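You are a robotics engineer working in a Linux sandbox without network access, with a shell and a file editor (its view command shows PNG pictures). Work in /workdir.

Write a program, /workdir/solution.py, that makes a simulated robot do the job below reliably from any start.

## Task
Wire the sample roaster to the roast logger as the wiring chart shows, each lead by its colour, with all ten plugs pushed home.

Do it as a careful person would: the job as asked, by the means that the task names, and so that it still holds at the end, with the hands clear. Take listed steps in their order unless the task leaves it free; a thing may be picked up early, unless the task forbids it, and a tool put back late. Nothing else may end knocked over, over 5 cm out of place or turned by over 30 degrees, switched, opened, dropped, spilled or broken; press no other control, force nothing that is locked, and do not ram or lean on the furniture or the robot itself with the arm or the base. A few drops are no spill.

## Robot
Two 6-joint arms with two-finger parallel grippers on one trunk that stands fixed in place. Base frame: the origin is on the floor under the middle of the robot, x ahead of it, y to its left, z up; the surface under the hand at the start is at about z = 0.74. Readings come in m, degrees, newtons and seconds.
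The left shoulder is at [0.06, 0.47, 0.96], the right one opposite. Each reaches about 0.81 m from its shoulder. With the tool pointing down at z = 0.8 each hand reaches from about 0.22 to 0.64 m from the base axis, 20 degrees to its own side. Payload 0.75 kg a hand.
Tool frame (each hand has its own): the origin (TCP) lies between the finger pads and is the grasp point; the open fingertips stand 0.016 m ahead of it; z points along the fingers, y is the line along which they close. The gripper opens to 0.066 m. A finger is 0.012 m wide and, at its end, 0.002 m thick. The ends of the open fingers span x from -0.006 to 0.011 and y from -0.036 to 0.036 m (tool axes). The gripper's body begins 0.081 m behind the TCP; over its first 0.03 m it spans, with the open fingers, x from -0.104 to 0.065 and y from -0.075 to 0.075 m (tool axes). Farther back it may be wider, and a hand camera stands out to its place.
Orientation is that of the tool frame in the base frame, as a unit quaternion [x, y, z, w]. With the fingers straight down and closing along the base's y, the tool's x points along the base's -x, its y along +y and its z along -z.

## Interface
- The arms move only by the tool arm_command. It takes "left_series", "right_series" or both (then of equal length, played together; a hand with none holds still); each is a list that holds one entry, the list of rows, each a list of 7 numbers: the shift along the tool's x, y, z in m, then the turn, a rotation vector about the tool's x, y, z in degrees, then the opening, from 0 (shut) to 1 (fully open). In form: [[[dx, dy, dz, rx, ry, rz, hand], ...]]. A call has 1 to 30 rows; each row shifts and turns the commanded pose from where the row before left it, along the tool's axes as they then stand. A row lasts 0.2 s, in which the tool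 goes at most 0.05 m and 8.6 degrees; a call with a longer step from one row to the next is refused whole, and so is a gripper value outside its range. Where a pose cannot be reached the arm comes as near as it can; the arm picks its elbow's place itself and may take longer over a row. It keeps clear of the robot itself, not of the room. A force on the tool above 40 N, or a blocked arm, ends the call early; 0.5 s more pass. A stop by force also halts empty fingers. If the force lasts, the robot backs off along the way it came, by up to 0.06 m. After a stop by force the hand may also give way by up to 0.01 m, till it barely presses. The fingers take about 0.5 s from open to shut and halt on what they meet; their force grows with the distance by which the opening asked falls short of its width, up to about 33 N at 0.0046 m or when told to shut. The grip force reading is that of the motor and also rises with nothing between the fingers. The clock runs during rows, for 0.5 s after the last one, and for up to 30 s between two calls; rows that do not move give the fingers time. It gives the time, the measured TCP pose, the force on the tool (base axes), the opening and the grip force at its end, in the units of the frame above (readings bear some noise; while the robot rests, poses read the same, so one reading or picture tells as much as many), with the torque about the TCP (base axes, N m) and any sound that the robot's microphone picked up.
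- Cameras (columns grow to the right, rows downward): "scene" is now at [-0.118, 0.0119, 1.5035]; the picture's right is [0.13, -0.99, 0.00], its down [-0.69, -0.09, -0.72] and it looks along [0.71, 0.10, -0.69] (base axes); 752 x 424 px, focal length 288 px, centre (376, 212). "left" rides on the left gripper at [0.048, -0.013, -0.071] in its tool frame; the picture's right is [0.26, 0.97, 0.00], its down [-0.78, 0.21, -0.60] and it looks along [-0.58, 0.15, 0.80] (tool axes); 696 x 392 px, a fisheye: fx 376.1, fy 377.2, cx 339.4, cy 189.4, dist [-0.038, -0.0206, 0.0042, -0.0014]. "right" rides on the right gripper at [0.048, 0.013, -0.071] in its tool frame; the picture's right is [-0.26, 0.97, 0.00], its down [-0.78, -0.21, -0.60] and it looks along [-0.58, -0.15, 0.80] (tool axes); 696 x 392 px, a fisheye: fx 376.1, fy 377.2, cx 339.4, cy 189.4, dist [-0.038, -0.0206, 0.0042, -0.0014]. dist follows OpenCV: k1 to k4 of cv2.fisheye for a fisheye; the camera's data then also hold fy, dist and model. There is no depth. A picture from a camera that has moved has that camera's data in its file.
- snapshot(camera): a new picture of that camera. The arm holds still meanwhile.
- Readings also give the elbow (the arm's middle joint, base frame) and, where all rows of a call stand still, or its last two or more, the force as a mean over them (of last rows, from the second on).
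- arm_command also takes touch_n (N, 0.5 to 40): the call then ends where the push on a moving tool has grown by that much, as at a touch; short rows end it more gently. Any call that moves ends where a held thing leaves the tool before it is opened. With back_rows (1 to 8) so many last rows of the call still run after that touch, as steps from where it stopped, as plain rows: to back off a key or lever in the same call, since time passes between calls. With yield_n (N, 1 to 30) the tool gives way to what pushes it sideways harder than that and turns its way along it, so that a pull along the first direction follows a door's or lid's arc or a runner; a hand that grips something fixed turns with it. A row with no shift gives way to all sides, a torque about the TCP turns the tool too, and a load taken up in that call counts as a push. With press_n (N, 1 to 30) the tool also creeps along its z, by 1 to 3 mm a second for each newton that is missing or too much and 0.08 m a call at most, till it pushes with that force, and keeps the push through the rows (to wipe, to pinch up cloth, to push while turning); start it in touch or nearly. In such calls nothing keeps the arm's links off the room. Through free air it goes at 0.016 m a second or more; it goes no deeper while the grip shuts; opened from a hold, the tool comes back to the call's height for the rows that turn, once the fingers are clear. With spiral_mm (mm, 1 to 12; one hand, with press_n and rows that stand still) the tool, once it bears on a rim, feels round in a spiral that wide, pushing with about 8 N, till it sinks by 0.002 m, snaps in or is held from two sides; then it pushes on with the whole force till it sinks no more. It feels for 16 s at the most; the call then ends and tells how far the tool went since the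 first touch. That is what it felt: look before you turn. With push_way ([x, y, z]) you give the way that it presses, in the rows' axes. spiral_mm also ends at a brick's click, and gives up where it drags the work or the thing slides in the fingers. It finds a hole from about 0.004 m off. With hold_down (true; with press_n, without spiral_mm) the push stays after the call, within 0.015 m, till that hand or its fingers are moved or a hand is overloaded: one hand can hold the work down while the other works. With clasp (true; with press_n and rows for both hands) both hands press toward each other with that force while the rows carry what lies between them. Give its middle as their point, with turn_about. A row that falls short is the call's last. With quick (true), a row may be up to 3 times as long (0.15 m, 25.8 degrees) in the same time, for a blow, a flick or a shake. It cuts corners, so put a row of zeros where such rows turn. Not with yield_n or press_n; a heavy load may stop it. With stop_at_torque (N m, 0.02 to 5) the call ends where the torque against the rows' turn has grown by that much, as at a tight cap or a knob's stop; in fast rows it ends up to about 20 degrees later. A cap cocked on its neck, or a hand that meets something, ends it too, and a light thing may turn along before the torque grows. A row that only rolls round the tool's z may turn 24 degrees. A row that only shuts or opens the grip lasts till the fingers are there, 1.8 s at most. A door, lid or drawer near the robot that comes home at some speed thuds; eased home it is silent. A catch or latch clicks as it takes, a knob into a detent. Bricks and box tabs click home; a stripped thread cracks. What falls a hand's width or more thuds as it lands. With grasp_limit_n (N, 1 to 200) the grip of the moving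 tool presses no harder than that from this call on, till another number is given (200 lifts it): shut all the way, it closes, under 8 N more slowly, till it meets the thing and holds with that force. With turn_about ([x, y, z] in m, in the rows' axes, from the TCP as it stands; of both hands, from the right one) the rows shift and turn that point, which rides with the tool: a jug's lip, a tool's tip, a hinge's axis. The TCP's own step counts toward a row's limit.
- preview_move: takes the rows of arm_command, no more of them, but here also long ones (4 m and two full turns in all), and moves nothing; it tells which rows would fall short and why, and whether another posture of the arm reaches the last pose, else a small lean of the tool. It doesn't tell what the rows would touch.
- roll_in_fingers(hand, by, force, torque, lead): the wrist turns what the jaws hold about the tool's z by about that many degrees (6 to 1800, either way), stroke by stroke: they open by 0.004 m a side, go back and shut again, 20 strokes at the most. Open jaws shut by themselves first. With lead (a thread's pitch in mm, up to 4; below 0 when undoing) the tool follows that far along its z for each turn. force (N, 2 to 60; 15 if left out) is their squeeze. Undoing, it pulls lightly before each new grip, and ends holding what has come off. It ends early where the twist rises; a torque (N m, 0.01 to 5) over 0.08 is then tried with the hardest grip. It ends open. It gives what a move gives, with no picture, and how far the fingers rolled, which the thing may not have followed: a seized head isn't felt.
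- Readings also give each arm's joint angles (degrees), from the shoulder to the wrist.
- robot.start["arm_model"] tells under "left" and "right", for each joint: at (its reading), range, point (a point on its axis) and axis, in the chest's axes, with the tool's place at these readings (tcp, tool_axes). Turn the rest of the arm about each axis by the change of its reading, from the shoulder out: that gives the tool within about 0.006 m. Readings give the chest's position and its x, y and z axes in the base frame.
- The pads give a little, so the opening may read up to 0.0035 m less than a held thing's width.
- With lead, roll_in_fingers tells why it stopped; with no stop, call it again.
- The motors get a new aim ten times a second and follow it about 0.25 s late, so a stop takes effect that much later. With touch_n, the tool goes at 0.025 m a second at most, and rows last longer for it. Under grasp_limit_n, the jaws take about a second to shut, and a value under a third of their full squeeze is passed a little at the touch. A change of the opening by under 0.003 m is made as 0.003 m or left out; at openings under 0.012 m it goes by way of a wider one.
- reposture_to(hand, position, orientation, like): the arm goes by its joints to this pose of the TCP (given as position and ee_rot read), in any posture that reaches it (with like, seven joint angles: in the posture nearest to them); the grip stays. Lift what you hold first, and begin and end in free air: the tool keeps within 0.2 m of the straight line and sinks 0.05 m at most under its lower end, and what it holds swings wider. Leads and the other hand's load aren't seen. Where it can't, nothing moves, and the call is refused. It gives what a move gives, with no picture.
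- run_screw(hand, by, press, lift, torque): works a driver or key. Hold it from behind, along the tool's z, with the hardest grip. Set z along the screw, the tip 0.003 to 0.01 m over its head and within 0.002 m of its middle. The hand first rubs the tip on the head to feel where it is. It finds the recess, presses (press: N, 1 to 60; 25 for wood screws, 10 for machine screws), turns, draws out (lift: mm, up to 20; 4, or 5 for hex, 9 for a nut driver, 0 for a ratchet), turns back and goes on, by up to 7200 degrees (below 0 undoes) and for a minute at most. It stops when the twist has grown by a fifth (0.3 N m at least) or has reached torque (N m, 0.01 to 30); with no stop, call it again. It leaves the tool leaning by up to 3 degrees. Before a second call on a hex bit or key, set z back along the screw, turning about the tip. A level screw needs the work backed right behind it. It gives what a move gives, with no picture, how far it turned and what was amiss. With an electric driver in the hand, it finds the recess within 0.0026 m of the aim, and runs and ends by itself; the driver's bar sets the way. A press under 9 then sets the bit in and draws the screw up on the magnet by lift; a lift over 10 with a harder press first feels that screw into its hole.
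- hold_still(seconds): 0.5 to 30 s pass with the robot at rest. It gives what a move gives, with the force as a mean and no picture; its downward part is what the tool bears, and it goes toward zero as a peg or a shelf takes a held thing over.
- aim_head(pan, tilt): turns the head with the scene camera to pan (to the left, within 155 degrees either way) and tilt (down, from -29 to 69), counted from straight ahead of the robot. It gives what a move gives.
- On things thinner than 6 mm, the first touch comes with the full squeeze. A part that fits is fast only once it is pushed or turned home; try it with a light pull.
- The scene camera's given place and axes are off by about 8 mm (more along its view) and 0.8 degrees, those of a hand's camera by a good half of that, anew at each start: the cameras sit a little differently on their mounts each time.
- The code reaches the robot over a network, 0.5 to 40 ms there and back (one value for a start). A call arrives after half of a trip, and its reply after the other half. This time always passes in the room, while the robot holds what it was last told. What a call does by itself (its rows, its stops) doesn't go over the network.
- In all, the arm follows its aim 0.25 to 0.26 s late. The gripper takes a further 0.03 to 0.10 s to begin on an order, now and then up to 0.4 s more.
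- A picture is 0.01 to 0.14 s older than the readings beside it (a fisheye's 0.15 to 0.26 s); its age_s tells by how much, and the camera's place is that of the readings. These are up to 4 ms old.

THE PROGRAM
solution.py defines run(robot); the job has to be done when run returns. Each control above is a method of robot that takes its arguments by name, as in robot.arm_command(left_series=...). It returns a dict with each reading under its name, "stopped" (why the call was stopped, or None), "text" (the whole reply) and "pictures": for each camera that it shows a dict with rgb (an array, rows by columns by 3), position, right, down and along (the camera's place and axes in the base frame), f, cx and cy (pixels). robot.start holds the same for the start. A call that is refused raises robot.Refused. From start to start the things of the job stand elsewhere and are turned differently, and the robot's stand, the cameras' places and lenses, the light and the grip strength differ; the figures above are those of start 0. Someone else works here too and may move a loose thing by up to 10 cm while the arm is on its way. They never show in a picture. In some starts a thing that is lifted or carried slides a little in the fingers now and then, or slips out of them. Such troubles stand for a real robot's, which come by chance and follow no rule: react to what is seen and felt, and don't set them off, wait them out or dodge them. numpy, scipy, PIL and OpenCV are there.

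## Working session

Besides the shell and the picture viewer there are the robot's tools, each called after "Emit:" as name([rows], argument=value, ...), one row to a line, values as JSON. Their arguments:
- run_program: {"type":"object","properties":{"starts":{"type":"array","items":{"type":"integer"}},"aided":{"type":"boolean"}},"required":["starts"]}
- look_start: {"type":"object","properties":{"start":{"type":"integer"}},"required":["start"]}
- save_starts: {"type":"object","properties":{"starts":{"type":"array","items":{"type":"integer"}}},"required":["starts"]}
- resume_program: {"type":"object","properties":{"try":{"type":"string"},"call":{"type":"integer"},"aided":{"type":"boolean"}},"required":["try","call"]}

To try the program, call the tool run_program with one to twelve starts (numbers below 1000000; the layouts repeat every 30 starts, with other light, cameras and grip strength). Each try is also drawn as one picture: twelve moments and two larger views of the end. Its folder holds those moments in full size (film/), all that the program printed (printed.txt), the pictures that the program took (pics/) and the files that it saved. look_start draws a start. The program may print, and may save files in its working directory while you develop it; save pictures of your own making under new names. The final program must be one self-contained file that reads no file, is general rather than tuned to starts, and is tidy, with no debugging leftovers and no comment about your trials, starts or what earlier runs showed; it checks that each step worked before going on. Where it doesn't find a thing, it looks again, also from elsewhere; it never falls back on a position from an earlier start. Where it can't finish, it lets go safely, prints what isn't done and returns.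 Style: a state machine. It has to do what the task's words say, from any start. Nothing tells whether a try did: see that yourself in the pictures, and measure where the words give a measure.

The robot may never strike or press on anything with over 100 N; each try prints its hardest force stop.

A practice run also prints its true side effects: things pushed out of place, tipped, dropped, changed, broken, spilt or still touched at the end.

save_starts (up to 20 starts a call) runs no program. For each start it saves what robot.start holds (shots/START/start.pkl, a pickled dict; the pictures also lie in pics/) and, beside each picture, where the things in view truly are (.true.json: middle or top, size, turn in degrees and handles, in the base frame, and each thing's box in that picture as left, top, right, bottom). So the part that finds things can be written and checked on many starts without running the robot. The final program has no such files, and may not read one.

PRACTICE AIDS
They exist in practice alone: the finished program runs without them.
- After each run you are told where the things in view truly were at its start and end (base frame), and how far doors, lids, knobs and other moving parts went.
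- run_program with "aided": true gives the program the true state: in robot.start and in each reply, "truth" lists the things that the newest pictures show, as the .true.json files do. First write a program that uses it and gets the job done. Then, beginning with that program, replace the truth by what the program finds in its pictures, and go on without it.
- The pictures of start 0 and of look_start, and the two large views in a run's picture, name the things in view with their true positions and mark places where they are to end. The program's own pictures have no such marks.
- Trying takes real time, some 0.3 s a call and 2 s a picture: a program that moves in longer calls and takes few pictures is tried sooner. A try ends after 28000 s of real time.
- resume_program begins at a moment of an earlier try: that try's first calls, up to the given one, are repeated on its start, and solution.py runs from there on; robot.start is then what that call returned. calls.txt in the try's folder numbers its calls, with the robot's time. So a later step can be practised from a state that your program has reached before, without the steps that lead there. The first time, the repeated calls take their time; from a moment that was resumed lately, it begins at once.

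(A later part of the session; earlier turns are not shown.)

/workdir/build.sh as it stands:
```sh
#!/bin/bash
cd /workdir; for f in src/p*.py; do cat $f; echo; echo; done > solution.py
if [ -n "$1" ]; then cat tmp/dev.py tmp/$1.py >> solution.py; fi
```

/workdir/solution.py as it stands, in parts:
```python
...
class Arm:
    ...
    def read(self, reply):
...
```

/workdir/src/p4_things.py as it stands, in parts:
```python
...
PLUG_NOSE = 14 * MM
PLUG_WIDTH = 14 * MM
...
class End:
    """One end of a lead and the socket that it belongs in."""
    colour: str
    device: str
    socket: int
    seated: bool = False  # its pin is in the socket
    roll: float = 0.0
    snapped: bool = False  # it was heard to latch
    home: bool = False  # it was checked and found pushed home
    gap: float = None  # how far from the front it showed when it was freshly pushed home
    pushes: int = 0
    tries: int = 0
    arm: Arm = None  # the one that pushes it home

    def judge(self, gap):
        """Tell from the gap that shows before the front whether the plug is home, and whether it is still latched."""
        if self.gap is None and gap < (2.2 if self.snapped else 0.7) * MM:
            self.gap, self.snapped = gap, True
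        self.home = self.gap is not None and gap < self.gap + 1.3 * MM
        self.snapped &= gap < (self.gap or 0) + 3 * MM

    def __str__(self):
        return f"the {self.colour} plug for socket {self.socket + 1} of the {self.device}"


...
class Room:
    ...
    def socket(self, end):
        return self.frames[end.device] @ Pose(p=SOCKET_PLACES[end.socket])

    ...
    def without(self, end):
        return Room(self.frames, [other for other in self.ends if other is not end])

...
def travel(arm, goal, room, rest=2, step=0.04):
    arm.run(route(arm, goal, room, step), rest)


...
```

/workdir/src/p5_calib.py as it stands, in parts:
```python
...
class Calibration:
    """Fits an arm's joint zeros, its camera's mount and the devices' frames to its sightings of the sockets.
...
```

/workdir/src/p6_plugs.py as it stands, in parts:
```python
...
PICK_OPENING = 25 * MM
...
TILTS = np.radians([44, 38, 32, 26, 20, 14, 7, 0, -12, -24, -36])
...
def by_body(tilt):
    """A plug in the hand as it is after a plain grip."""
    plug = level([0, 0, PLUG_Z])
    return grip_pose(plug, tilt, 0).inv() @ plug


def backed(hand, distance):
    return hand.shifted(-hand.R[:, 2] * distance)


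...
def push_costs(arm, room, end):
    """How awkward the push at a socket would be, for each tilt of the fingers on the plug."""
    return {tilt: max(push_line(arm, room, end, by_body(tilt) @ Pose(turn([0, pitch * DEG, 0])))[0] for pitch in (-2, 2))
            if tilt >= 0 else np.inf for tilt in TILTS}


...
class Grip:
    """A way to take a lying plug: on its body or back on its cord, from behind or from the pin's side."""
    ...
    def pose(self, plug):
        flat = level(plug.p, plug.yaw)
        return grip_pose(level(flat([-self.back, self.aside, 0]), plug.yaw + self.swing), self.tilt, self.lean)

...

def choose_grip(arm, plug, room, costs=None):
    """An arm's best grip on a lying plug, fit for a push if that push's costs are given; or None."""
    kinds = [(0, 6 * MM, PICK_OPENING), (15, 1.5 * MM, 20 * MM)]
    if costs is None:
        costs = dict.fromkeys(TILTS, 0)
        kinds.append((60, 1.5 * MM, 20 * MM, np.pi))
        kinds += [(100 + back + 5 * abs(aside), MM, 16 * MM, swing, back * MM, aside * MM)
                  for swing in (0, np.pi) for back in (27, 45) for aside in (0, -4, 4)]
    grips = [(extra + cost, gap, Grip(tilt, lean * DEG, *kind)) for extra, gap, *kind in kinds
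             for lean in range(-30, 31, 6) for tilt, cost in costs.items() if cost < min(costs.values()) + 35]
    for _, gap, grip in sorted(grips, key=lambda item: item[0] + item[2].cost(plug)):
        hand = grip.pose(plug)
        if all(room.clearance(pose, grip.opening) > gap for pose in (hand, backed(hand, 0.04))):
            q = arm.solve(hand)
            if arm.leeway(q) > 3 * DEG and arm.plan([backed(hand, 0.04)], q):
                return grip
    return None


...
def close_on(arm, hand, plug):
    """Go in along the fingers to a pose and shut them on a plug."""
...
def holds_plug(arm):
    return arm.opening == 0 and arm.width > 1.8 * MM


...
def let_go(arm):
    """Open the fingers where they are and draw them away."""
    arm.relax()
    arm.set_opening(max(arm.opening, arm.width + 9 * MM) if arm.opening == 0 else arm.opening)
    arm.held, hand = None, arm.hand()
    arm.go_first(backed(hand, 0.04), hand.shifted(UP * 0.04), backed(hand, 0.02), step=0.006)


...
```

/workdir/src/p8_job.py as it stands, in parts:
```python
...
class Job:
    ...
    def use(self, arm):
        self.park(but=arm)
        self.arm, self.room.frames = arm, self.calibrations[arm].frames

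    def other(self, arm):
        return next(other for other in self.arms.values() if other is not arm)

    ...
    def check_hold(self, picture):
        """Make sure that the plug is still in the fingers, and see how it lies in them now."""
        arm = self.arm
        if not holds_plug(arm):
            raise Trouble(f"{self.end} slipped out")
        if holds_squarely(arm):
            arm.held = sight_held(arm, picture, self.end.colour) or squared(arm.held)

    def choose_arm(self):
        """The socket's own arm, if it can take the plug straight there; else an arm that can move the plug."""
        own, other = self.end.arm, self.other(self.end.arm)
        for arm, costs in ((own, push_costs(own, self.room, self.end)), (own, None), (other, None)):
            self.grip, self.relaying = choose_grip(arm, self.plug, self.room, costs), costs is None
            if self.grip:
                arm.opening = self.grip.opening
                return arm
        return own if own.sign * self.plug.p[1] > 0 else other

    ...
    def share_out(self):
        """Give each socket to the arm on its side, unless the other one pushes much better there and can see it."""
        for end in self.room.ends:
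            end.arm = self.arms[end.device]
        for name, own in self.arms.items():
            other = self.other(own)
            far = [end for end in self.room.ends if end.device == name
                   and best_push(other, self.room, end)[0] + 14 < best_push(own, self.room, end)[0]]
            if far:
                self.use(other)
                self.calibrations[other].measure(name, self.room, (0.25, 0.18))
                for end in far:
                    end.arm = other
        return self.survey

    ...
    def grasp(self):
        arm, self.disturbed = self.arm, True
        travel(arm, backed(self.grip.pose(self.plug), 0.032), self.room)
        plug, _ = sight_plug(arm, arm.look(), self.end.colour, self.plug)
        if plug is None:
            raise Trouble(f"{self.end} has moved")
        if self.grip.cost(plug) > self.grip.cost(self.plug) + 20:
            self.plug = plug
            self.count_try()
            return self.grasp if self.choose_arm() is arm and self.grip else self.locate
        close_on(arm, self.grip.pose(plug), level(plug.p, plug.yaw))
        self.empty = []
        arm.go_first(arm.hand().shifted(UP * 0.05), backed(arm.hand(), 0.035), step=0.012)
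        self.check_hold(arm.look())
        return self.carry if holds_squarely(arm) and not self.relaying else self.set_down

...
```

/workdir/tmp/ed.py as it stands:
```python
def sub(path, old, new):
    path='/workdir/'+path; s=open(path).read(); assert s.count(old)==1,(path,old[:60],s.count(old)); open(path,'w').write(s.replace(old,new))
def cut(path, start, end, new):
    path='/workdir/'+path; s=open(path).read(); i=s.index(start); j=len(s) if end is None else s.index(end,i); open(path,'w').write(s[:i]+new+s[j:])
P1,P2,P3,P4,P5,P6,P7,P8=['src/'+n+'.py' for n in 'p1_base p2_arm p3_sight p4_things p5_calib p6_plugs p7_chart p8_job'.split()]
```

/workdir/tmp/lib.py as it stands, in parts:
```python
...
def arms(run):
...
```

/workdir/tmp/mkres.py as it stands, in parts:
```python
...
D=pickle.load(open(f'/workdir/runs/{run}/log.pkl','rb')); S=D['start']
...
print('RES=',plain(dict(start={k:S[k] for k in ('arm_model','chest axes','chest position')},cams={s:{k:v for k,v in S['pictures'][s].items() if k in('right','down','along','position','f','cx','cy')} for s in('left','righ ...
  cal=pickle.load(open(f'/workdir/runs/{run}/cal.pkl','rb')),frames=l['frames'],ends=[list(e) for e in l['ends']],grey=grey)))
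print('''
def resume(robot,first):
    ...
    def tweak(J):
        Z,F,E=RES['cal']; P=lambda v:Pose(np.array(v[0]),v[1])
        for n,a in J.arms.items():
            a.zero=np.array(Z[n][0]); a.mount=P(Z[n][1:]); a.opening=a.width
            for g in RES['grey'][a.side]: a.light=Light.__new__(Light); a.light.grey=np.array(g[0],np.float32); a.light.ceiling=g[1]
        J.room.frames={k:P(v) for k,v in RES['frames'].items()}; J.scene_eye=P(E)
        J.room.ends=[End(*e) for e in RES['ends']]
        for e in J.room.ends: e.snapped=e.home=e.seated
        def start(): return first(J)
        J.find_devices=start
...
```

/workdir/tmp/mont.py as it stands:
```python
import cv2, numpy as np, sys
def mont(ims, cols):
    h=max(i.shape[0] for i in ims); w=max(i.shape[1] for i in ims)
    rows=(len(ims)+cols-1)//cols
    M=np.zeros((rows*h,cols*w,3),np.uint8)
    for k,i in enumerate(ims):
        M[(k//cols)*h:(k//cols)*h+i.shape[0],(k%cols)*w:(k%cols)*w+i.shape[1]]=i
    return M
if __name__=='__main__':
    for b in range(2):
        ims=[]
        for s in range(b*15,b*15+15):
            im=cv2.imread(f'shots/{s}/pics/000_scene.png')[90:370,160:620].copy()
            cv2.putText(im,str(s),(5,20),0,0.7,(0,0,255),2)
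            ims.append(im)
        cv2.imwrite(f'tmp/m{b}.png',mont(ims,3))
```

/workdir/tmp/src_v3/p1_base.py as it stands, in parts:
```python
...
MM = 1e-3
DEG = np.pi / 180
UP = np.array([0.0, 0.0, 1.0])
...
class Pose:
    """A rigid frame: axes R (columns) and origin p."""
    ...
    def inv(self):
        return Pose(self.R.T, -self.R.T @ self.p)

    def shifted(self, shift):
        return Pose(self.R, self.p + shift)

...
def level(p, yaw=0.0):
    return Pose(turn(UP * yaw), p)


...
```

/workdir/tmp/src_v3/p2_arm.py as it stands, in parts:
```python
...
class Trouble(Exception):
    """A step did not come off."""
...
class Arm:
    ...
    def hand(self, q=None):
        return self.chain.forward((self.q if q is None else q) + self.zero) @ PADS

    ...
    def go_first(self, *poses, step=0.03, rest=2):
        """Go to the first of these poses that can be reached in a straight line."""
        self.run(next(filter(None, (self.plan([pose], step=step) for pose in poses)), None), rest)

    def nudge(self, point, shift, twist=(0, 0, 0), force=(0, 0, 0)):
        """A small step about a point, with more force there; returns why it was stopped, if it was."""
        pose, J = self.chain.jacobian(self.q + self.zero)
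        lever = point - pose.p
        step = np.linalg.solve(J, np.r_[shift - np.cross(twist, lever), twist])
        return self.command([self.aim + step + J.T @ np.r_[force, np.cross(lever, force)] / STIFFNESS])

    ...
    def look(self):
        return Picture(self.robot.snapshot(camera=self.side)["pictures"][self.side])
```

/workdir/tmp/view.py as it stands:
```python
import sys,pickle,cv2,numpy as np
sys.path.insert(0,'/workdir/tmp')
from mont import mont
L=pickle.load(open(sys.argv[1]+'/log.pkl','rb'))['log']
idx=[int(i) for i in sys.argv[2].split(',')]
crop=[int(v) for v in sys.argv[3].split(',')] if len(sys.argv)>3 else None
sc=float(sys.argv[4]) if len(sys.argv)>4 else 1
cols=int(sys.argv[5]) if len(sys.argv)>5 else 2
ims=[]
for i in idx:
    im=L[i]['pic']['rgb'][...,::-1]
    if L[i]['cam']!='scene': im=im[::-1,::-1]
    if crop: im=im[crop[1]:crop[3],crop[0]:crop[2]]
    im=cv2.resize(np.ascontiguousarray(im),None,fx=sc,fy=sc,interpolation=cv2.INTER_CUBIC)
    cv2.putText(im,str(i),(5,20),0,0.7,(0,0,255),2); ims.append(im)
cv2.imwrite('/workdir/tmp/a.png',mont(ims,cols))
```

```bash
cd /workdir && sed -n 166,235p runs/033_start71/notes.txt | cut -c1-200; sed -n 190,228p runs/033_start83/notes.txt | cut -c1-200; python3 tmp/view.py runs/033_start71 70,71,72,75,84,87 0,0,696,392 1 2
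```

```text
445 check the white plug for socket 1 of the logger
     sight_front [540.6 -17.7 783.5] #69 0.99
     sight_seated [-14.1  -0.2  -0. ] [3.2 0.6 1.2] #69 0.84 0.85 0.37
447 survey the white plug for socket 1 of the logger
    -> the yellow plug for socket 2 of the logger [ 420. -162.  747.] [  0.   0. -90.]
449 locate the yellow plug for socket 2 of the logger
     seek_plug [ 418.3 -156.8  746.7] [  0.9   1.2 -92.9] #71 0.87 0.87 0.50 0.50 0.47 0.47
    grip right False 32 0 0.025 0.0 0.0 0
451 grasp the yellow plug for socket 2 of the logger
     sight_plug [ 419.  -157.7  746.3] [ -0.7   2.2 -94.4] #72 1.00 1.00
     creep 6: (-13.4 0.8 -0.0) (-13.2 0.3 0.3) (-13.2 0.3 0.4) #72
  TROUBLE something is in the way of the fingers w0.0248 #72
460 recover the yellow plug for socket 2 of the logger
463 survey the yellow plug for socket 2 of the logger
    -> the yellow plug for socket 2 of the logger [ 420.  -159.4  747. ] [  0.   0. -90.]
465 locate the yellow plug for socket 2 of the logger
     seek_plug [ 419.1 -157.   746.8] [  0.4   0.4 -93. ] #74 0.89 0.89 0.42 0.42 0.40 0.40
    grip right False 32 0 0.025 0.0 0.0 0
467 grasp the yellow plug for socket 2 of the logger
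     sight_plug [ 419.4 -157.1  746.1] [ -1.8   2.3 -94.5] #75 1.00 1.00
     creep 8: (-11.8 1.8 3.2) (-11.5 1.9 3.1) (-11.5 2.1 2.9) #75
  TROUBLE something is in the way of the fingers w0.0251 #75
478 recover the yellow plug for socket 2 of the logger
481 survey the yellow plug for socket 2 of the logger
    -> the yellow plug for socket 2 of the logger [ 420.  -159.4  747. ] [  0.   0. -90.]
483 locate the yellow plug for socket 2 of the logger
     seek_plug [ 419.1 -156.7  747. ] [  0.5   0.1 -93.2] #77 0.87 0.87 0.47 0.47 0.23 0.23
    grip right False 32 0 0.025 0.0 0.0 0
485 grasp the yellow plug for socket 2 of the logger
     sight_plug [ 419.5 -156.9  746.1] [ -1.2   2.3 -94.5] #78 1.00 1.00
     creep 8: (-13.1 1.0 0.4) (-13.0 0.9 0.5) (-12.9 0.9 0.5) #78
  TROUBLE something is in the way of the fingers w0.0248 #78
496 recover the yellow plug for socket 2 of the logger
499 survey the yellow plug for socket 2 of the logger
    -> the yellow plug for socket 2 of the logger [ 420.  -159.4  747. ] [  0.   0. -90.]
501 locate the yellow plug for socket 2 of the logger
     seek_plug [ 418.8 -156.6  746.8] [  0.6   0.3 -93.1] #80 0.86 0.86 0.45 0.45 0.48 0.48
    grip right False 32 0 0.025 0.0 0.0 0
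503 grasp the yellow plug for socket 2 of the logger
     sight_plug [ 419.5 -157.2  746.1] [ -0.    1.9 -94.2] #81 1.00 1.00
     creep 7: (-12.8 1.4 1.4) (-12.8 1.5 1.2) (-12.8 1.5 1.2) #81
  TROUBLE something is in the way of the fingers w0.0248 #81
513 recover the yellow plug for socket 2 of the logger
516 survey the yellow plug for socket 2 of the logger
    -> the yellow plug for socket 2 of the logger [ 420.  -159.4  747. ] [  0.   0. -90.]
518 locate the yellow plug for socket 2 of the logger
     seek_plug [ 418.9 -156.4  746.9] [  0.7   0.5 -93.1] #83 0.89 0.89 0.47 0.47 0.54 0.54
    grip right False 32 0 0.025 0.0 0.0 0
520 grasp the yellow plug for socket 2 of the logger
     sight_plug [ 419.6 -157.1  746.3] [  0.    2.2 -94.1] #84 1.00 1.00
     creep 7: (-12.4 1.7 0.2) (-11.9 1.9 0.1) (-11.1 1.4 0.4) #84
  TROUBLE something is in the way of the fingers w0.0248 #84
530 recover the yellow plug for socket 2 of the logger
533 survey the yellow plug for socket 2 of the logger
    -> the green plug for socket 3 of the logger [ 464.  -111.4  747. ] [  0.   0. -80.]
535 locate the green plug for socket 3 of the logger
     seek_plug [ 465.5 -110.2  746.4] [  0.6   2.6 -84.1] #86 1.00 1.00 0.37 0.37 0.39 0.42
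    grip right False 20 0 0.025 0.0 0.0 0
537 grasp the green plug for socket 3 of the logger
     sight_plug [ 466.3 -111.   746. ] [ -0.7   2.2 -86.7] #87 1.00 1.00
     creep 10: (-3.3 -0.6 0.0) (-2.4 0.0 0.3) (-1.6 0.4 -0.6) #87
     close_on 0.0129 [ 1.  -0.8 13.3] [ 179.6  -20.  -179.8] #87
     sight_held [ 0.3  0.3 13.5] [-179.9  -19.7  179.5] #88 1.00
553 carry the green plug for socket 3 of the logger
     sight_held [-0.2  0.2 14.6] [179.7 -17.7 179.6] #89 0.99
555 line_up the green plug for socket 3 of the logger
     creep 12: (-17.6 -0.2 -0.6) (-15.8 0.2 -0.1) (-13.6 -0.0 0.2) #89
     sight_held [-0.2  0.2 14.5] [179.8 -18.1 179.8] #90 1.00
     sight_front [547.4 -27.3 782.9] #90 1.00
570 insert the green plug for socket 3 of the logger
511 check the yellow plug for socket 2 of the logger
     sight_front [544.9 -22.  782.5] #79 0.97
     sight_seated [-13.6  -0.    0. ] [34.9 -0.3  0.9] #79 1.00 1.00 1.00 1.00 0.80 0.79
513 survey the yellow plug for socket 2 of the logger
    -> the green plug for socket 3 of the logger [ 414.  -197.7  747. ] [  0.   0. -90.]
515 locate the green plug for socket 3 of the logger
     seek_plug [ 416.7 -188.9  746.6] [  2.7   1.6 -96.9] #81 1.00 1.00 1.00 1.00 0.00 0.30
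    grip right False 32 0 0.025 0.0 0.0 0
517 grasp the green plug for socket 3 of the logger
     sight_plug [ 417.1 -189.1  746.1] [ -1.4   1.5 -98. ] #82 1.00 1.00
     creep 6: (-17.1 1.6 1.2) (-17.2 1.8 1.0) (-17.2 1.7 1.2) #82
  TROUBLE something is in the way of the fingers w0.0248 #82
526 recover the green plug for socket 3 of the logger
529 survey the green plug for socket 3 of the logger
    -> the green plug for socket 3 of the logger [ 414.  -197.7  747. ] [  0.   0. -90.]
531 locate the green plug for socket 3 of the logger
     seek_plug [ 417.1 -188.8  746.3] [ -0.3   2.6 -97.6] #84 1.00 1.00 1.00 1.00 0.00 0.33
    grip right False 32 0 0.025 0.0 0.0 0
533 grasp the green plug for socket 3 of the logger
     sight_plug [ 416.5 -189.   745.6] [ -0.7   1.6 -98. ] #85 0.98 0.98
     creep 6: (-15.4 0.2 1.3) (-15.8 0.9 0.5) (-15.9 1.3 0.3) #85
  TROUBLE something is in the way of the fingers w0.0248 #85
542 recover the green plug for socket 3 of the logger
545 survey the green plug for socket 3 of the logger
    -> the green plug for socket 3 of the logger [ 414.  -197.7  747. ] [  0.   0. -90.]
547 locate the green plug for socket 3 of the logger
     seek_plug [ 417.1 -189.2  746.5] [  2.7   2.6 -96.5] #87 1.00 1.00 1.00 1.00 0.00 0.38
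    grip right False 32 0 0.025 0.0 0.0 0
549 grasp the green plug for socket 3 of the logger
     sight_plug [ 417.  -189.7  745.5] [ -0.4   0.6 -97.6] #88 1.00 1.00
     creep 10: (-3.0 -0.9 0.1) (-2.5 0.5 -0.0) (0.7 -0.7 0.5) #88
     close_on 0.0128 [ 1.1  0.4 10.4] [ 179.7  -31.7 -179.9] #88
     sight_held [ 0.8 -0.1 10.4] [-179.1  -30.1  179.5] #89 1.00
565 carry the green plug for socket 3 of the logger
     sight_held [ 0.5 -0.2 11. ] [-180.   -28.9 -179.8] #90 1.00
567 line_up the green plug for socket 3 of the logger
     creep 12: (-16.5 -0.3 -0.1) (-15.0 0.1 0.4) (-12.2 -0.0 -0.5) #90
     sight_held [ 0.6 -0.1 10.8] [ 180.   -29.1 -180. ] #91 1.00
     sight_front [545.3 -21.3 782.5] #91 0.98
```

View /workdir/tmp/a.png

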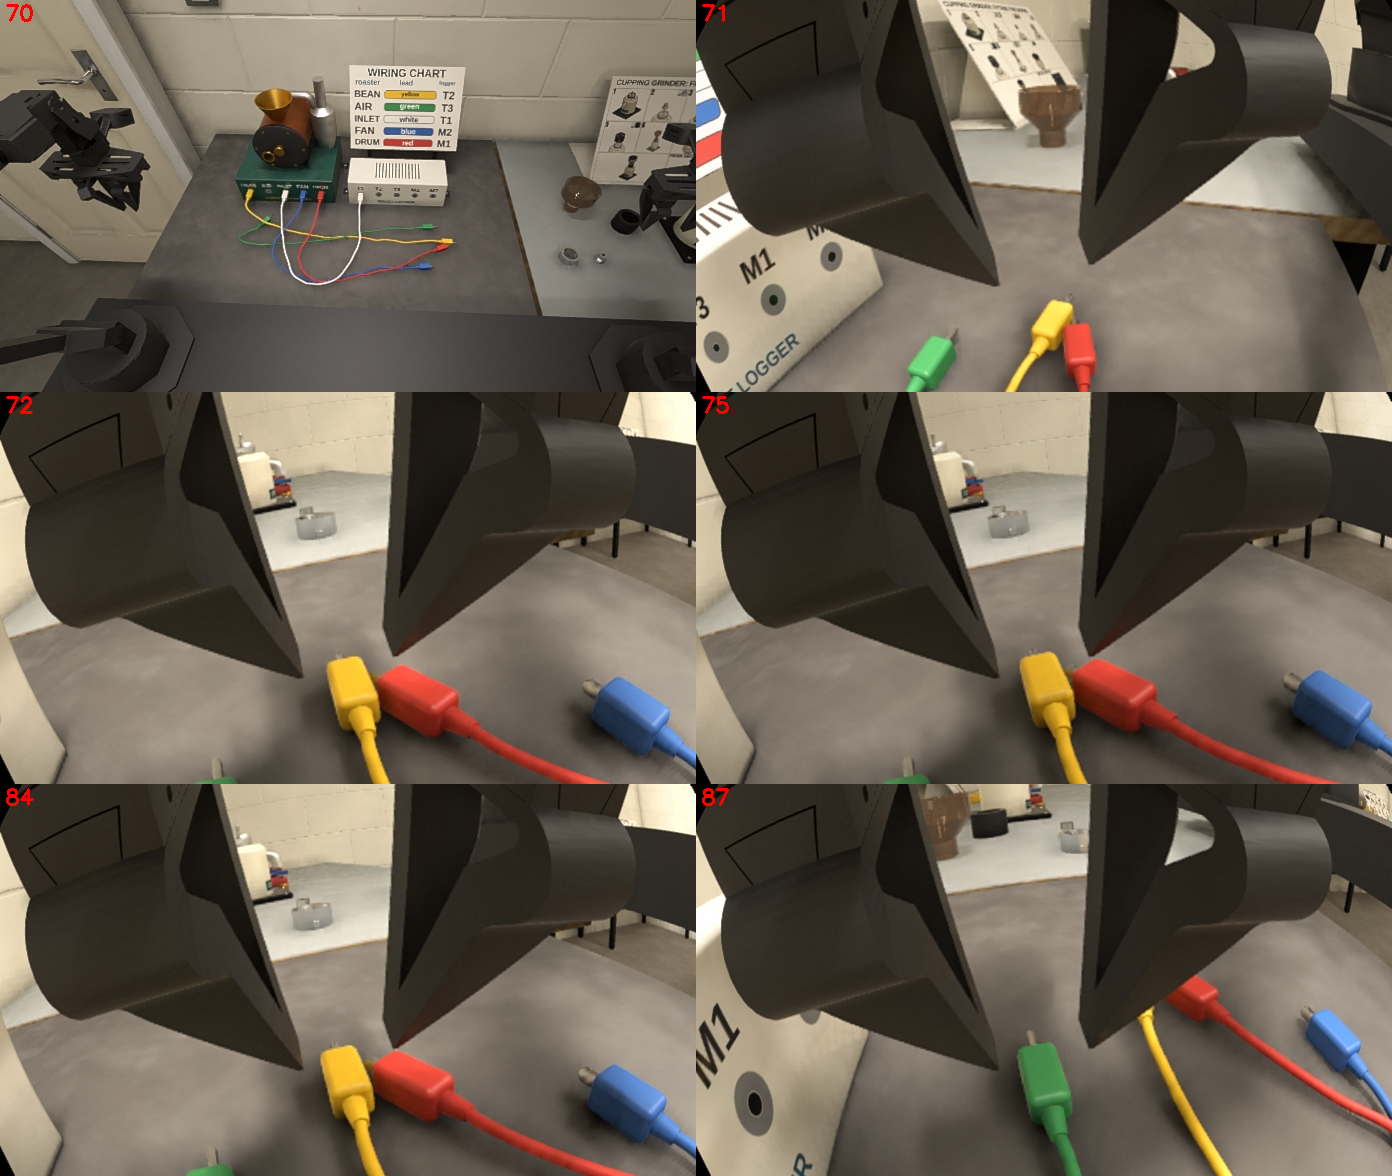

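```bash
cd /workdir && sed -n 100,140p runs/033_start71/notes.txt | cut -c1-200; python3 tmp/view.py runs/033_start71 50,51,52,53,54,55 0,0,696,392 1 2
```

```text
266 insert the green plug for socket 2 of the roaster
     creep 16: (-4.8 -0.1 -0.3) (-3.3 0.3 0.1) (-1.9 0.1 0.1) (-0.2 0.0 0.6) (1.3 -0.1 -0.6) (2.5 -1.1 -0.3) (3.7 -0.3 -0.2) (4.2 -0.3 -0.4) (4.7 -0.3 -0.4) (5.5 -0.5 -0.5) #50
      TEXT 285 ['heard: snap']
     press 4: (7.5 -0.3 -0.1 13N) (10.6 -0.7 -0.4 16N) (13.8 -0.7 -0.4 19N) (15.3 -0.6 -0.3 19N) q [ 27.  30. 109. -61.  32.  69.] #50
286 release the green plug for socket 2 of the roaster
289 check the green plug for socket 2 of the roaster
     sight_front [541.4 293.2 783.1] #51 0.81
     sight_seated [-13.9   0.   -0.1] [20.7  0.5  1.3] #51 0.85 0.85 0.89 0.89 0.53 0.53
291 survey the green plug for socket 2 of the roaster
    -> the yellow plug for socket 1 of the roaster [440.  329.9 747. ] [ 0.  0. 95.]
293 locate the yellow plug for socket 1 of the roaster
     seek_plug [441.6 338.1 746.8] [ 1.4  1.5 94.3] #53 0.65 0.71 0.55 0.63 0.38 0.63
    grip left False 32 0 0.025 0.0 0.0 0
295 grasp the yellow plug for socket 1 of the roaster
     sight_plug [441.5 337.2 746.7] [-0.4  1.1 94.2] #54 0.62 0.62 0.43 0.43 0.38 0.38
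     creep 10: (-3.9 -2.0 -0.0) (-1.8 -1.5 -0.1) (0.3 -1.5 0.2) #54
     close_on 0.0132 [3.2 4.2 9.6] [-178.3  -32.1  179.3] #54
311 set_down the yellow plug for socket 1 of the roaster
     choose_spot [380. 363. 747.] [ 0.  0. 50.] #55
      TEXT 312 ['heard: pop']
     creep 9: (-1.9 0.1 -0.7) (-0.1 -0.5 -0.5) (1.5 -0.4 -0.8) #55
325 survey the yellow plug for socket 1 of the roaster
    -> the yellow plug for socket 1 of the roaster [424.  349.9 747. ] [ 0.  0. 95.]
327 locate the yellow plug for socket 1 of the roaster
     seek_plug [425.7 358.1 747. ] [ 0.3  1.2 96. ] #57 0.84 0.84 0.66 0.66 0.82 0.82
    grip left False 32 0 0.025 0.0 0.0 0
329 grasp the yellow plug for socket 1 of the roaster
     sight_plug [425.3 358.8 746.4] [-0.4  1.7 96.1] #58 0.86 0.85
     creep 10: (-2.7 0.6 -0.3) (-2.0 0.3 -0.4) (-1.8 0.2 -0.5) #58
     close_on 0.0129 [ 0.5  1.1 12.3] [-179.3  -32.1  179.6] #58
     sight_held [-3.2 -0.  14.4] [179.8 -31.7 179.5] #59 1.00
345 carry the yellow plug for socket 1 of the roaster
     sight_held [-3.4  0.  14.7] [179.5 -30.7 179.6] #60 1.00
347 line_up the yellow plug for socket 1 of the roaster
     creep 12: (-17.9 0.0 -0.8) (-17.0 0.7 -0.0) (-14.6 -0.5 -0.1) #60
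     sight_held [-3.3  0.1 14.7] [179.4 -30.8 179.8] #61 1.00
     sight_front [541.  293.  783.5] #61 1.00
362 insert the yellow plug for socket 1 of the roaster
     creep 14: (-6.3 0.0 0.7) (-4.9 0.3 0.3) (-3.7 -0.2 -0.3) (-2.4 0.1 -0.3) (-1.3 0.7 0.0) (0.8 0.0 -0.3) (2.2 -0.6 0.3) (3.6 -0.1 -0.2) (4.4 -0.2 -0.3) (5.5 -0.2 -0.6) #61
      TEXT 380 ['heard: snap']
     press 5: (6.5 -0.1 -0.1 11N) (9.3 -0.2 -0.3 16N) (10.6 -0.5 -0.6 24N) (14.8 -0.2 0.4 19N) (15.1 -0.4 0.2 29N) q [ 20.  28. 114. -65.  28.  66.] #61
```

View /workdir/tmp/a.png

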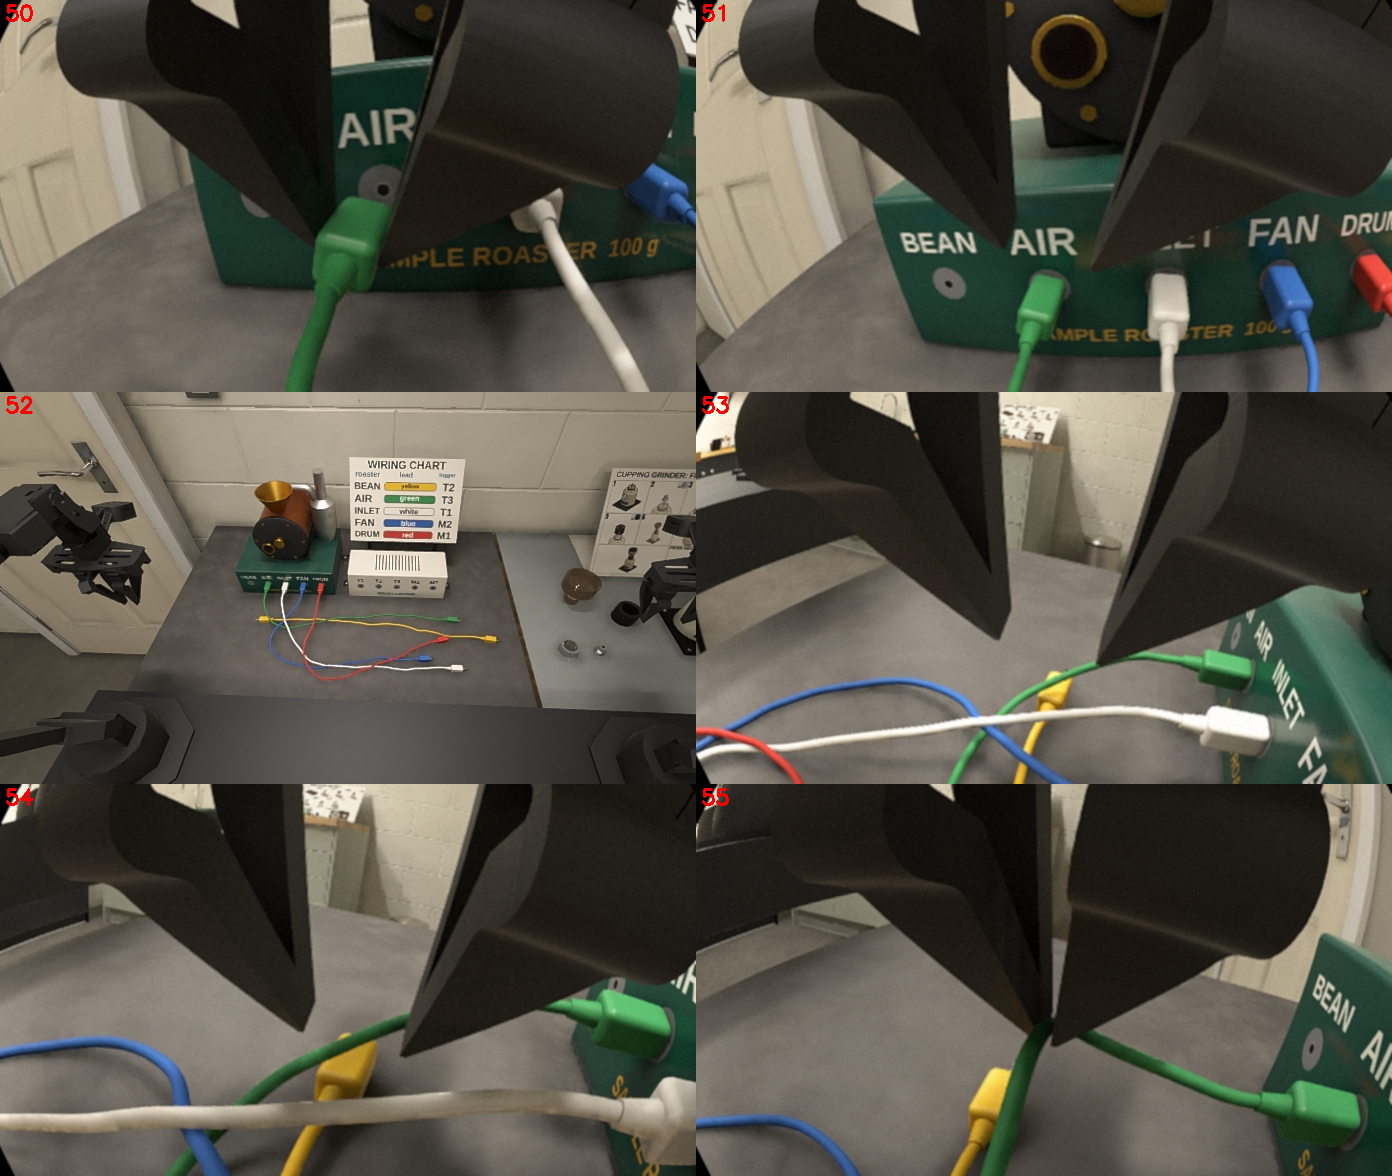

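```bash
cd /workdir/tmp && cat > ed51.py <<'E'
from ed import *
sub(P8,'[0] + 14 < best_push','[0] + 4 < best_push')
sub(P8,'unless the other one pushes much better there','unless the other one pushes better there')
sub(P4,'''    arm: Arm = None  # the one that pushes it home
''','''    arm: Arm = None  # the one that pushes it home
    missed: list = field(default_factory=list)  # the grips that have failed on it where it lies
''')
cut(P6,'def choose_grip','    for _, gap, grip in sorted','''def choose_grip(arm, plug, room, costs=None, missed=()):
    """An arm's best grip on a lying plug, fit for a push if that push's costs are given; or None.

    Where grips have been missed, it takes hold somewhere else along the plug and its cord.
    """
    kinds = [(0, 6 * MM, PICK_OPENING), (15, 1.5 * MM, 20 * MM)]
    if costs is None:
        costs = dict.fromkeys(TILTS, 0)
        kinds.append((60, 1.5 * MM, 20 * MM, np.pi))
        kinds += [(100 + back + 5 * abs(aside), MM, 16 * MM, swing, back * MM, aside * MM)
                  for swing in (0, np.pi) for back in (27, 45) for aside in (0, -4, 4)]
    grips = [(extra + cost, gap, Grip(tilt, lean * DEG, *kind)) for extra, gap, *kind in kinds
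             for lean in range(-30, 31, 6) for tilt, cost in costs.items() if cost < min(costs.values()) + 35]
    grips = [(cost + sum(200 * (grip.back == miss.back) for miss in missed), gap, grip) for cost, gap, grip in grips]
''')
cut(P8,'        own, other = self.end.arm','            if self.grip:','''        end, own = self.end, self.end.arm
        direct = [] if end.missed else [(own, push_costs(own, self.room, end))]
        for arm, costs in direct + [(self.arms[end.device], None), (self.other(self.arms[end.device]), None)]:
            self.grip, self.relaying = choose_grip(arm, self.plug, self.room, costs, end.missed), costs is None
''')
sub(P8,'return own if own.sign * self.plug.p[1] > 0 else other','return own if own.sign * self.plug.p[1] > 0 else self.other(own)')
sub(P8,'''        close_on(arm, self.grip.pose(plug), level(plug.p, plug.yaw))
        self.empty = []
        arm.go_first(arm.hand().shifted(UP * 0.05), backed(arm.hand(), 0.035), step=0.012)
        self.check_hold(arm.look())
''','''        self.end.missed.append(self.grip)
        close_on(arm, self.grip.pose(plug), level(plug.p, plug.yaw))
        width = arm.width
        arm.go_first(arm.hand().shifted(UP * 0.05), backed(arm.hand(), 0.035), step=0.012)
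        if arm.width < width / 2:
            arm.held = None
            raise Trouble(f"{self.end} stayed on the bench")
        self.check_hold(arm.look())
        self.end.missed, self.empty = [], []
''')
sub('tmp/mkres.py',"""        J.room.frames={k:P(v) for k,v in RES['frames'].items()}; J.scene_eye=P(E)
""","""        J.room.frames={k:P(v) for k,v in RES['frames'].items()}; J.scene_eye=P(E)
        J.calibrations={a:Calibration(a,{k:P(v) for k,v in RES['side_frames'][a.side].items()}) for a in J.arms.values()}
""")
sub('tmp/mkres.py',"for e in J.room.ends: e.snapped=e.home=e.seated","for e,s in zip(J.room.ends,RES['arms']): e.snapped=e.home=e.seated; e.arm=J.arms['roaster' if s=='l' else 'logger']")
sub('tmp/mkres.py',"grey=grey)","grey=grey,arms=[x for x in open(f'/workdir/runs/{run}/notes.txt') if x.startswith('     arms') or x.startswith('    arms')][0].split()[1:],side_frames={s:[x['frames'] for x in D['log'] if x['cam']==s and x['n']<=max(call,l['n'])][-1] for s in('left','right')})")
E
python3 ed51.py && cd .. && sed -n 55,75p src/p8_job.py && cat > tmp/e22.py <<'E'
def first(J):
    E={(e.colour,e.device):e for e in J.room.ends}
    a=J.arms['roaster']; J.use(a)
    for key,way in ((('yellow','roaster'),[0,0.1,0.0]),(('green','roaster'),[0.0,0.0,0.1])):
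        e=J.end=E[key]; s=J.room.socket(e); a.opening=0.025
        plug=s@Pose(p=[-PLUG_NOSE-0.031,0,-0.002]); held=by_body(20*DEG)
        travel(a,backed(plug@held.inv(),0.032),J.room.without(e))
        try: close_on(a,plug@held.inv(),plug)
        except Trouble as t: print(t)
        print(key,'width',a.width)
        for k in range(12):
            st=a.nudge(a.hand().p,np.array(way)/10)
            print(a.hand().p*1000,a.force,'%.4f'%a.width,st,a.reply['text'].partition('heard:')[2][:30].split('\n')[0])
            if st: break
        a.look(); let_go(a)
    return J.finish
def run(robot): resume(robot,first)
E
grep -n "^[0-9]* survey the yellow plug for socket 1" runs/033_start74/notes.txt | head
```

```text
            raise Trouble(f"{self.end} is given up")

    def check_hold(self, picture):
        """Make sure that the plug is still in the fingers, and see how it lies in them now."""
        arm = self.arm
        if not holds_plug(arm):
            raise Trouble(f"{self.end} slipped out")
        if holds_squarely(arm):
            arm.held = sight_held(arm, picture, self.end.colour) or squared(arm.held)

    def choose_arm(self):
        """The socket's own arm, if it can take the plug straight there; else an arm that can move the plug."""
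        end, own = self.end, self.end.arm
        direct = [] if end.missed else [(own, push_costs(own, self.room, end))]
        for arm, costs in direct + [(self.arms[end.device], None), (self.other(self.arms[end.device]), None)]:
            self.grip, self.relaying = choose_grip(arm, self.plug, self.room, costs, end.missed), costs is None
            if self.grip:
                arm.opening = self.grip.opening
                return arm
        return own if own.sign * self.plug.p[1] > 0 else self.other(own)

132:348 survey the yellow plug for socket 1 of the roaster
274:657 survey the yellow plug for socket 1 of the roaster
```

```bash
cd /workdir && ./build.sh full; python3 tmp/mkres.py 033_start74 348 >> solution.py; cat tmp/e22.py >> solution.py; python3 -c "import ast;ast.parse(open('solution.py').read())"
```

```text
(no output)
```

Emit:
resume_program(try="033_start74", call=348, aided=true)

```text
start 74: the program ran to its end; ended at 501 s after 46 calls; force stops 1, the hardest at 40 N; side effects: none; picture: runs/034_start74/film.png
truly, at the start (base frame, m): yellow lead middle [0.406, 0.047, 0.744]; yellow plug middle [0.374, 0.347, 0.747], turned -1.0 degrees; yellow plug middle [0.446, -0.253, 0.747], turned 7.0 degrees; green lead middle [0.457, 0.133, 0.743]; green plug middle [0.457, 0.418, 0.747], turned 27.0 degrees; green plug middle [0.472, -0.153, 0.747], turned 22.0 degrees; white lead middle [0.443, 0.22, 0.744]; white plug middle [0.415, 0.521, 0.747], turned 5.0 degrees; white plug middle [0.471, -0.081, 0.747], turned 6.0 degrees; blue lead middle [0.343, 0.23, 0.743]; blue plug middle [0.316, 0.53, 0.747], turned 5.0 degrees; blue plug middle [0.369, -0.07, 0.747], turned 5.0 degrees; red lead middle [0.38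, 0.107, 0.743]; red plug middle [0.392, 0.405, 0.747], turned 7.0 degrees; red plug middle [0.344, -0.192, 0.747], turned -8.0 degrees
truly, at the end (base frame, m): yellow lead middle [0.406, 0.179, 0.753]; yellow plug middle [0.522, 0.395, 0.785], turned -91.0 degrees; yellow plug middle [0.419, -0.116, 0.747], turned 6.0 degrees; green lead middle [0.441, 0.128, 0.748]; green plug middle [0.522, 0.345, 0.785], turned -90.0 degrees; green plug middle [0.474, -0.162, 0.747], turned 25.0 degrees; white lead middle [0.433, 0.172, 0.75]; white plug middle [0.524, 0.295, 0.785], turned -90.0 degrees; white plug middle [0.471, -0.088, 0.747], turned -2.0 degrees; blue lead middle [0.327, 0.145, 0.75]; blue plug middle [0.522, 0.245, 0.785], turned -90.0 degrees; blue plug middle [0.368, -0.081, 0.747], turned 34.0 degrees; red lead middle [0.395, 0.047, 0.75]; red plug middle [0.522, 0.195, 0.785], turned -90.0 degrees; red plug middle [0.343, -0.21, 0.747], turned -5.0 degrees; new ring burr middle [0.376, -0.45, 0.751], turned -90.0 degrees
the fingers shut on nothing
('yellow', 'roaster') width 0.0018
[480.2 400.7 791.3] [ 3.9 -3.3  2.2] 0.0018 None 
[480.5 403.8 790.5] [ 4.1 -6.   2. ] 0.0018 None 
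[479.9 405.8 789.6] [  8.4 -10.3  -0.7] 0.0018 None 
[479.9 408.3 789.1] [  8.5 -12.3   0.3] 0.0018 None 
[479.2 410.9 789.7] [ 11.6 -14.8  -0.3] 0.0018 None 
[478.8 412.5 789.4] [ 12.2 -17.    0.2] 0.0018 None 
[477.9 414.6 789.9] [ 14.5 -19.1   0.8] 0.0018 None 
[478.3 407.  791.8] [ 0.9 -3.2  1. ] 0.0018 stopped in row 2 (left hand): the arm was blocked; the commanded pose is now the measured one 
the fingers shut on nothing
('green', 'roaster') width 0.0018
[481.1 347.9 792.1] [ 2.1 -0.7 -7.8] 0.0018 None 
[479.6 348.3 798.4] [ 10.1  -2.1 -15. ] 0.0018 None 
[478.2 348.9 803.5] [ 12.9  -2.3 -21.3] 0.0018 None 
[477.  349.7 807.9] [ 20.1  -5.1 -30.7] 0.0018 None 
[477.7 349.4 806.5] [  8.4  -1.  -10.4] 0.0018 stopped in row 2 (left hand): the force on the tool passed its limit at 40 N (the readings are from after the stop); the commanded pose is now the measured one 
Not done: the yellow plug for socket 2 of the logger, the green plug for socket 3 of the logger, the white plug for socket 1 of the logger, the blue plug for socket 5 of the logger, the red plug for socket 4 of the logger.
{'pecks': 0, 'snaps': 5, 'relays': 0, 'troubles': 0, 'again': 0}
```

```bash
cd /workdir && grep -h "shut on nothing\|slipped out" runs/0[23]*/notes.txt | sed -E 's/.*(shut on nothing|slipped out) (w[-0-9.]+).*/\1 \2/' | sort | uniq -c; grep -h "close_on 0.00" runs/0[23]*/notes.txt | cut -c1-22 | sort | uniq -c
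```

```text
      2   TROUBLE the fingers shut on nothing
      2 shut on nothing w0.0000
      1 shut on nothing w0.0015
      1      close_on 0.0021 [
      1      close_on 0.0024 [
      2      close_on 0.0042 [
      1      close_on 0.0053 [
      1      close_on 0.0057 [
      1      close_on 0.0058 [
      2      close_on 0.0059 [
      1      close_on 0.0062 [
```

```bash
cd /workdir/tmp && cat > ed52.py <<'E'
from ed import *
sub(P6,'arm.width > 1.8 * MM','arm.width > 0.8 * MM')
sub(P8,'arm.width < width / 2:','arm.width < width - PLUG_WIDTH / 2:')
E
python3 ed52.py && cd .. && ./build.sh full && cp -r src tmp/src_v4
```

```text
(no output)
```

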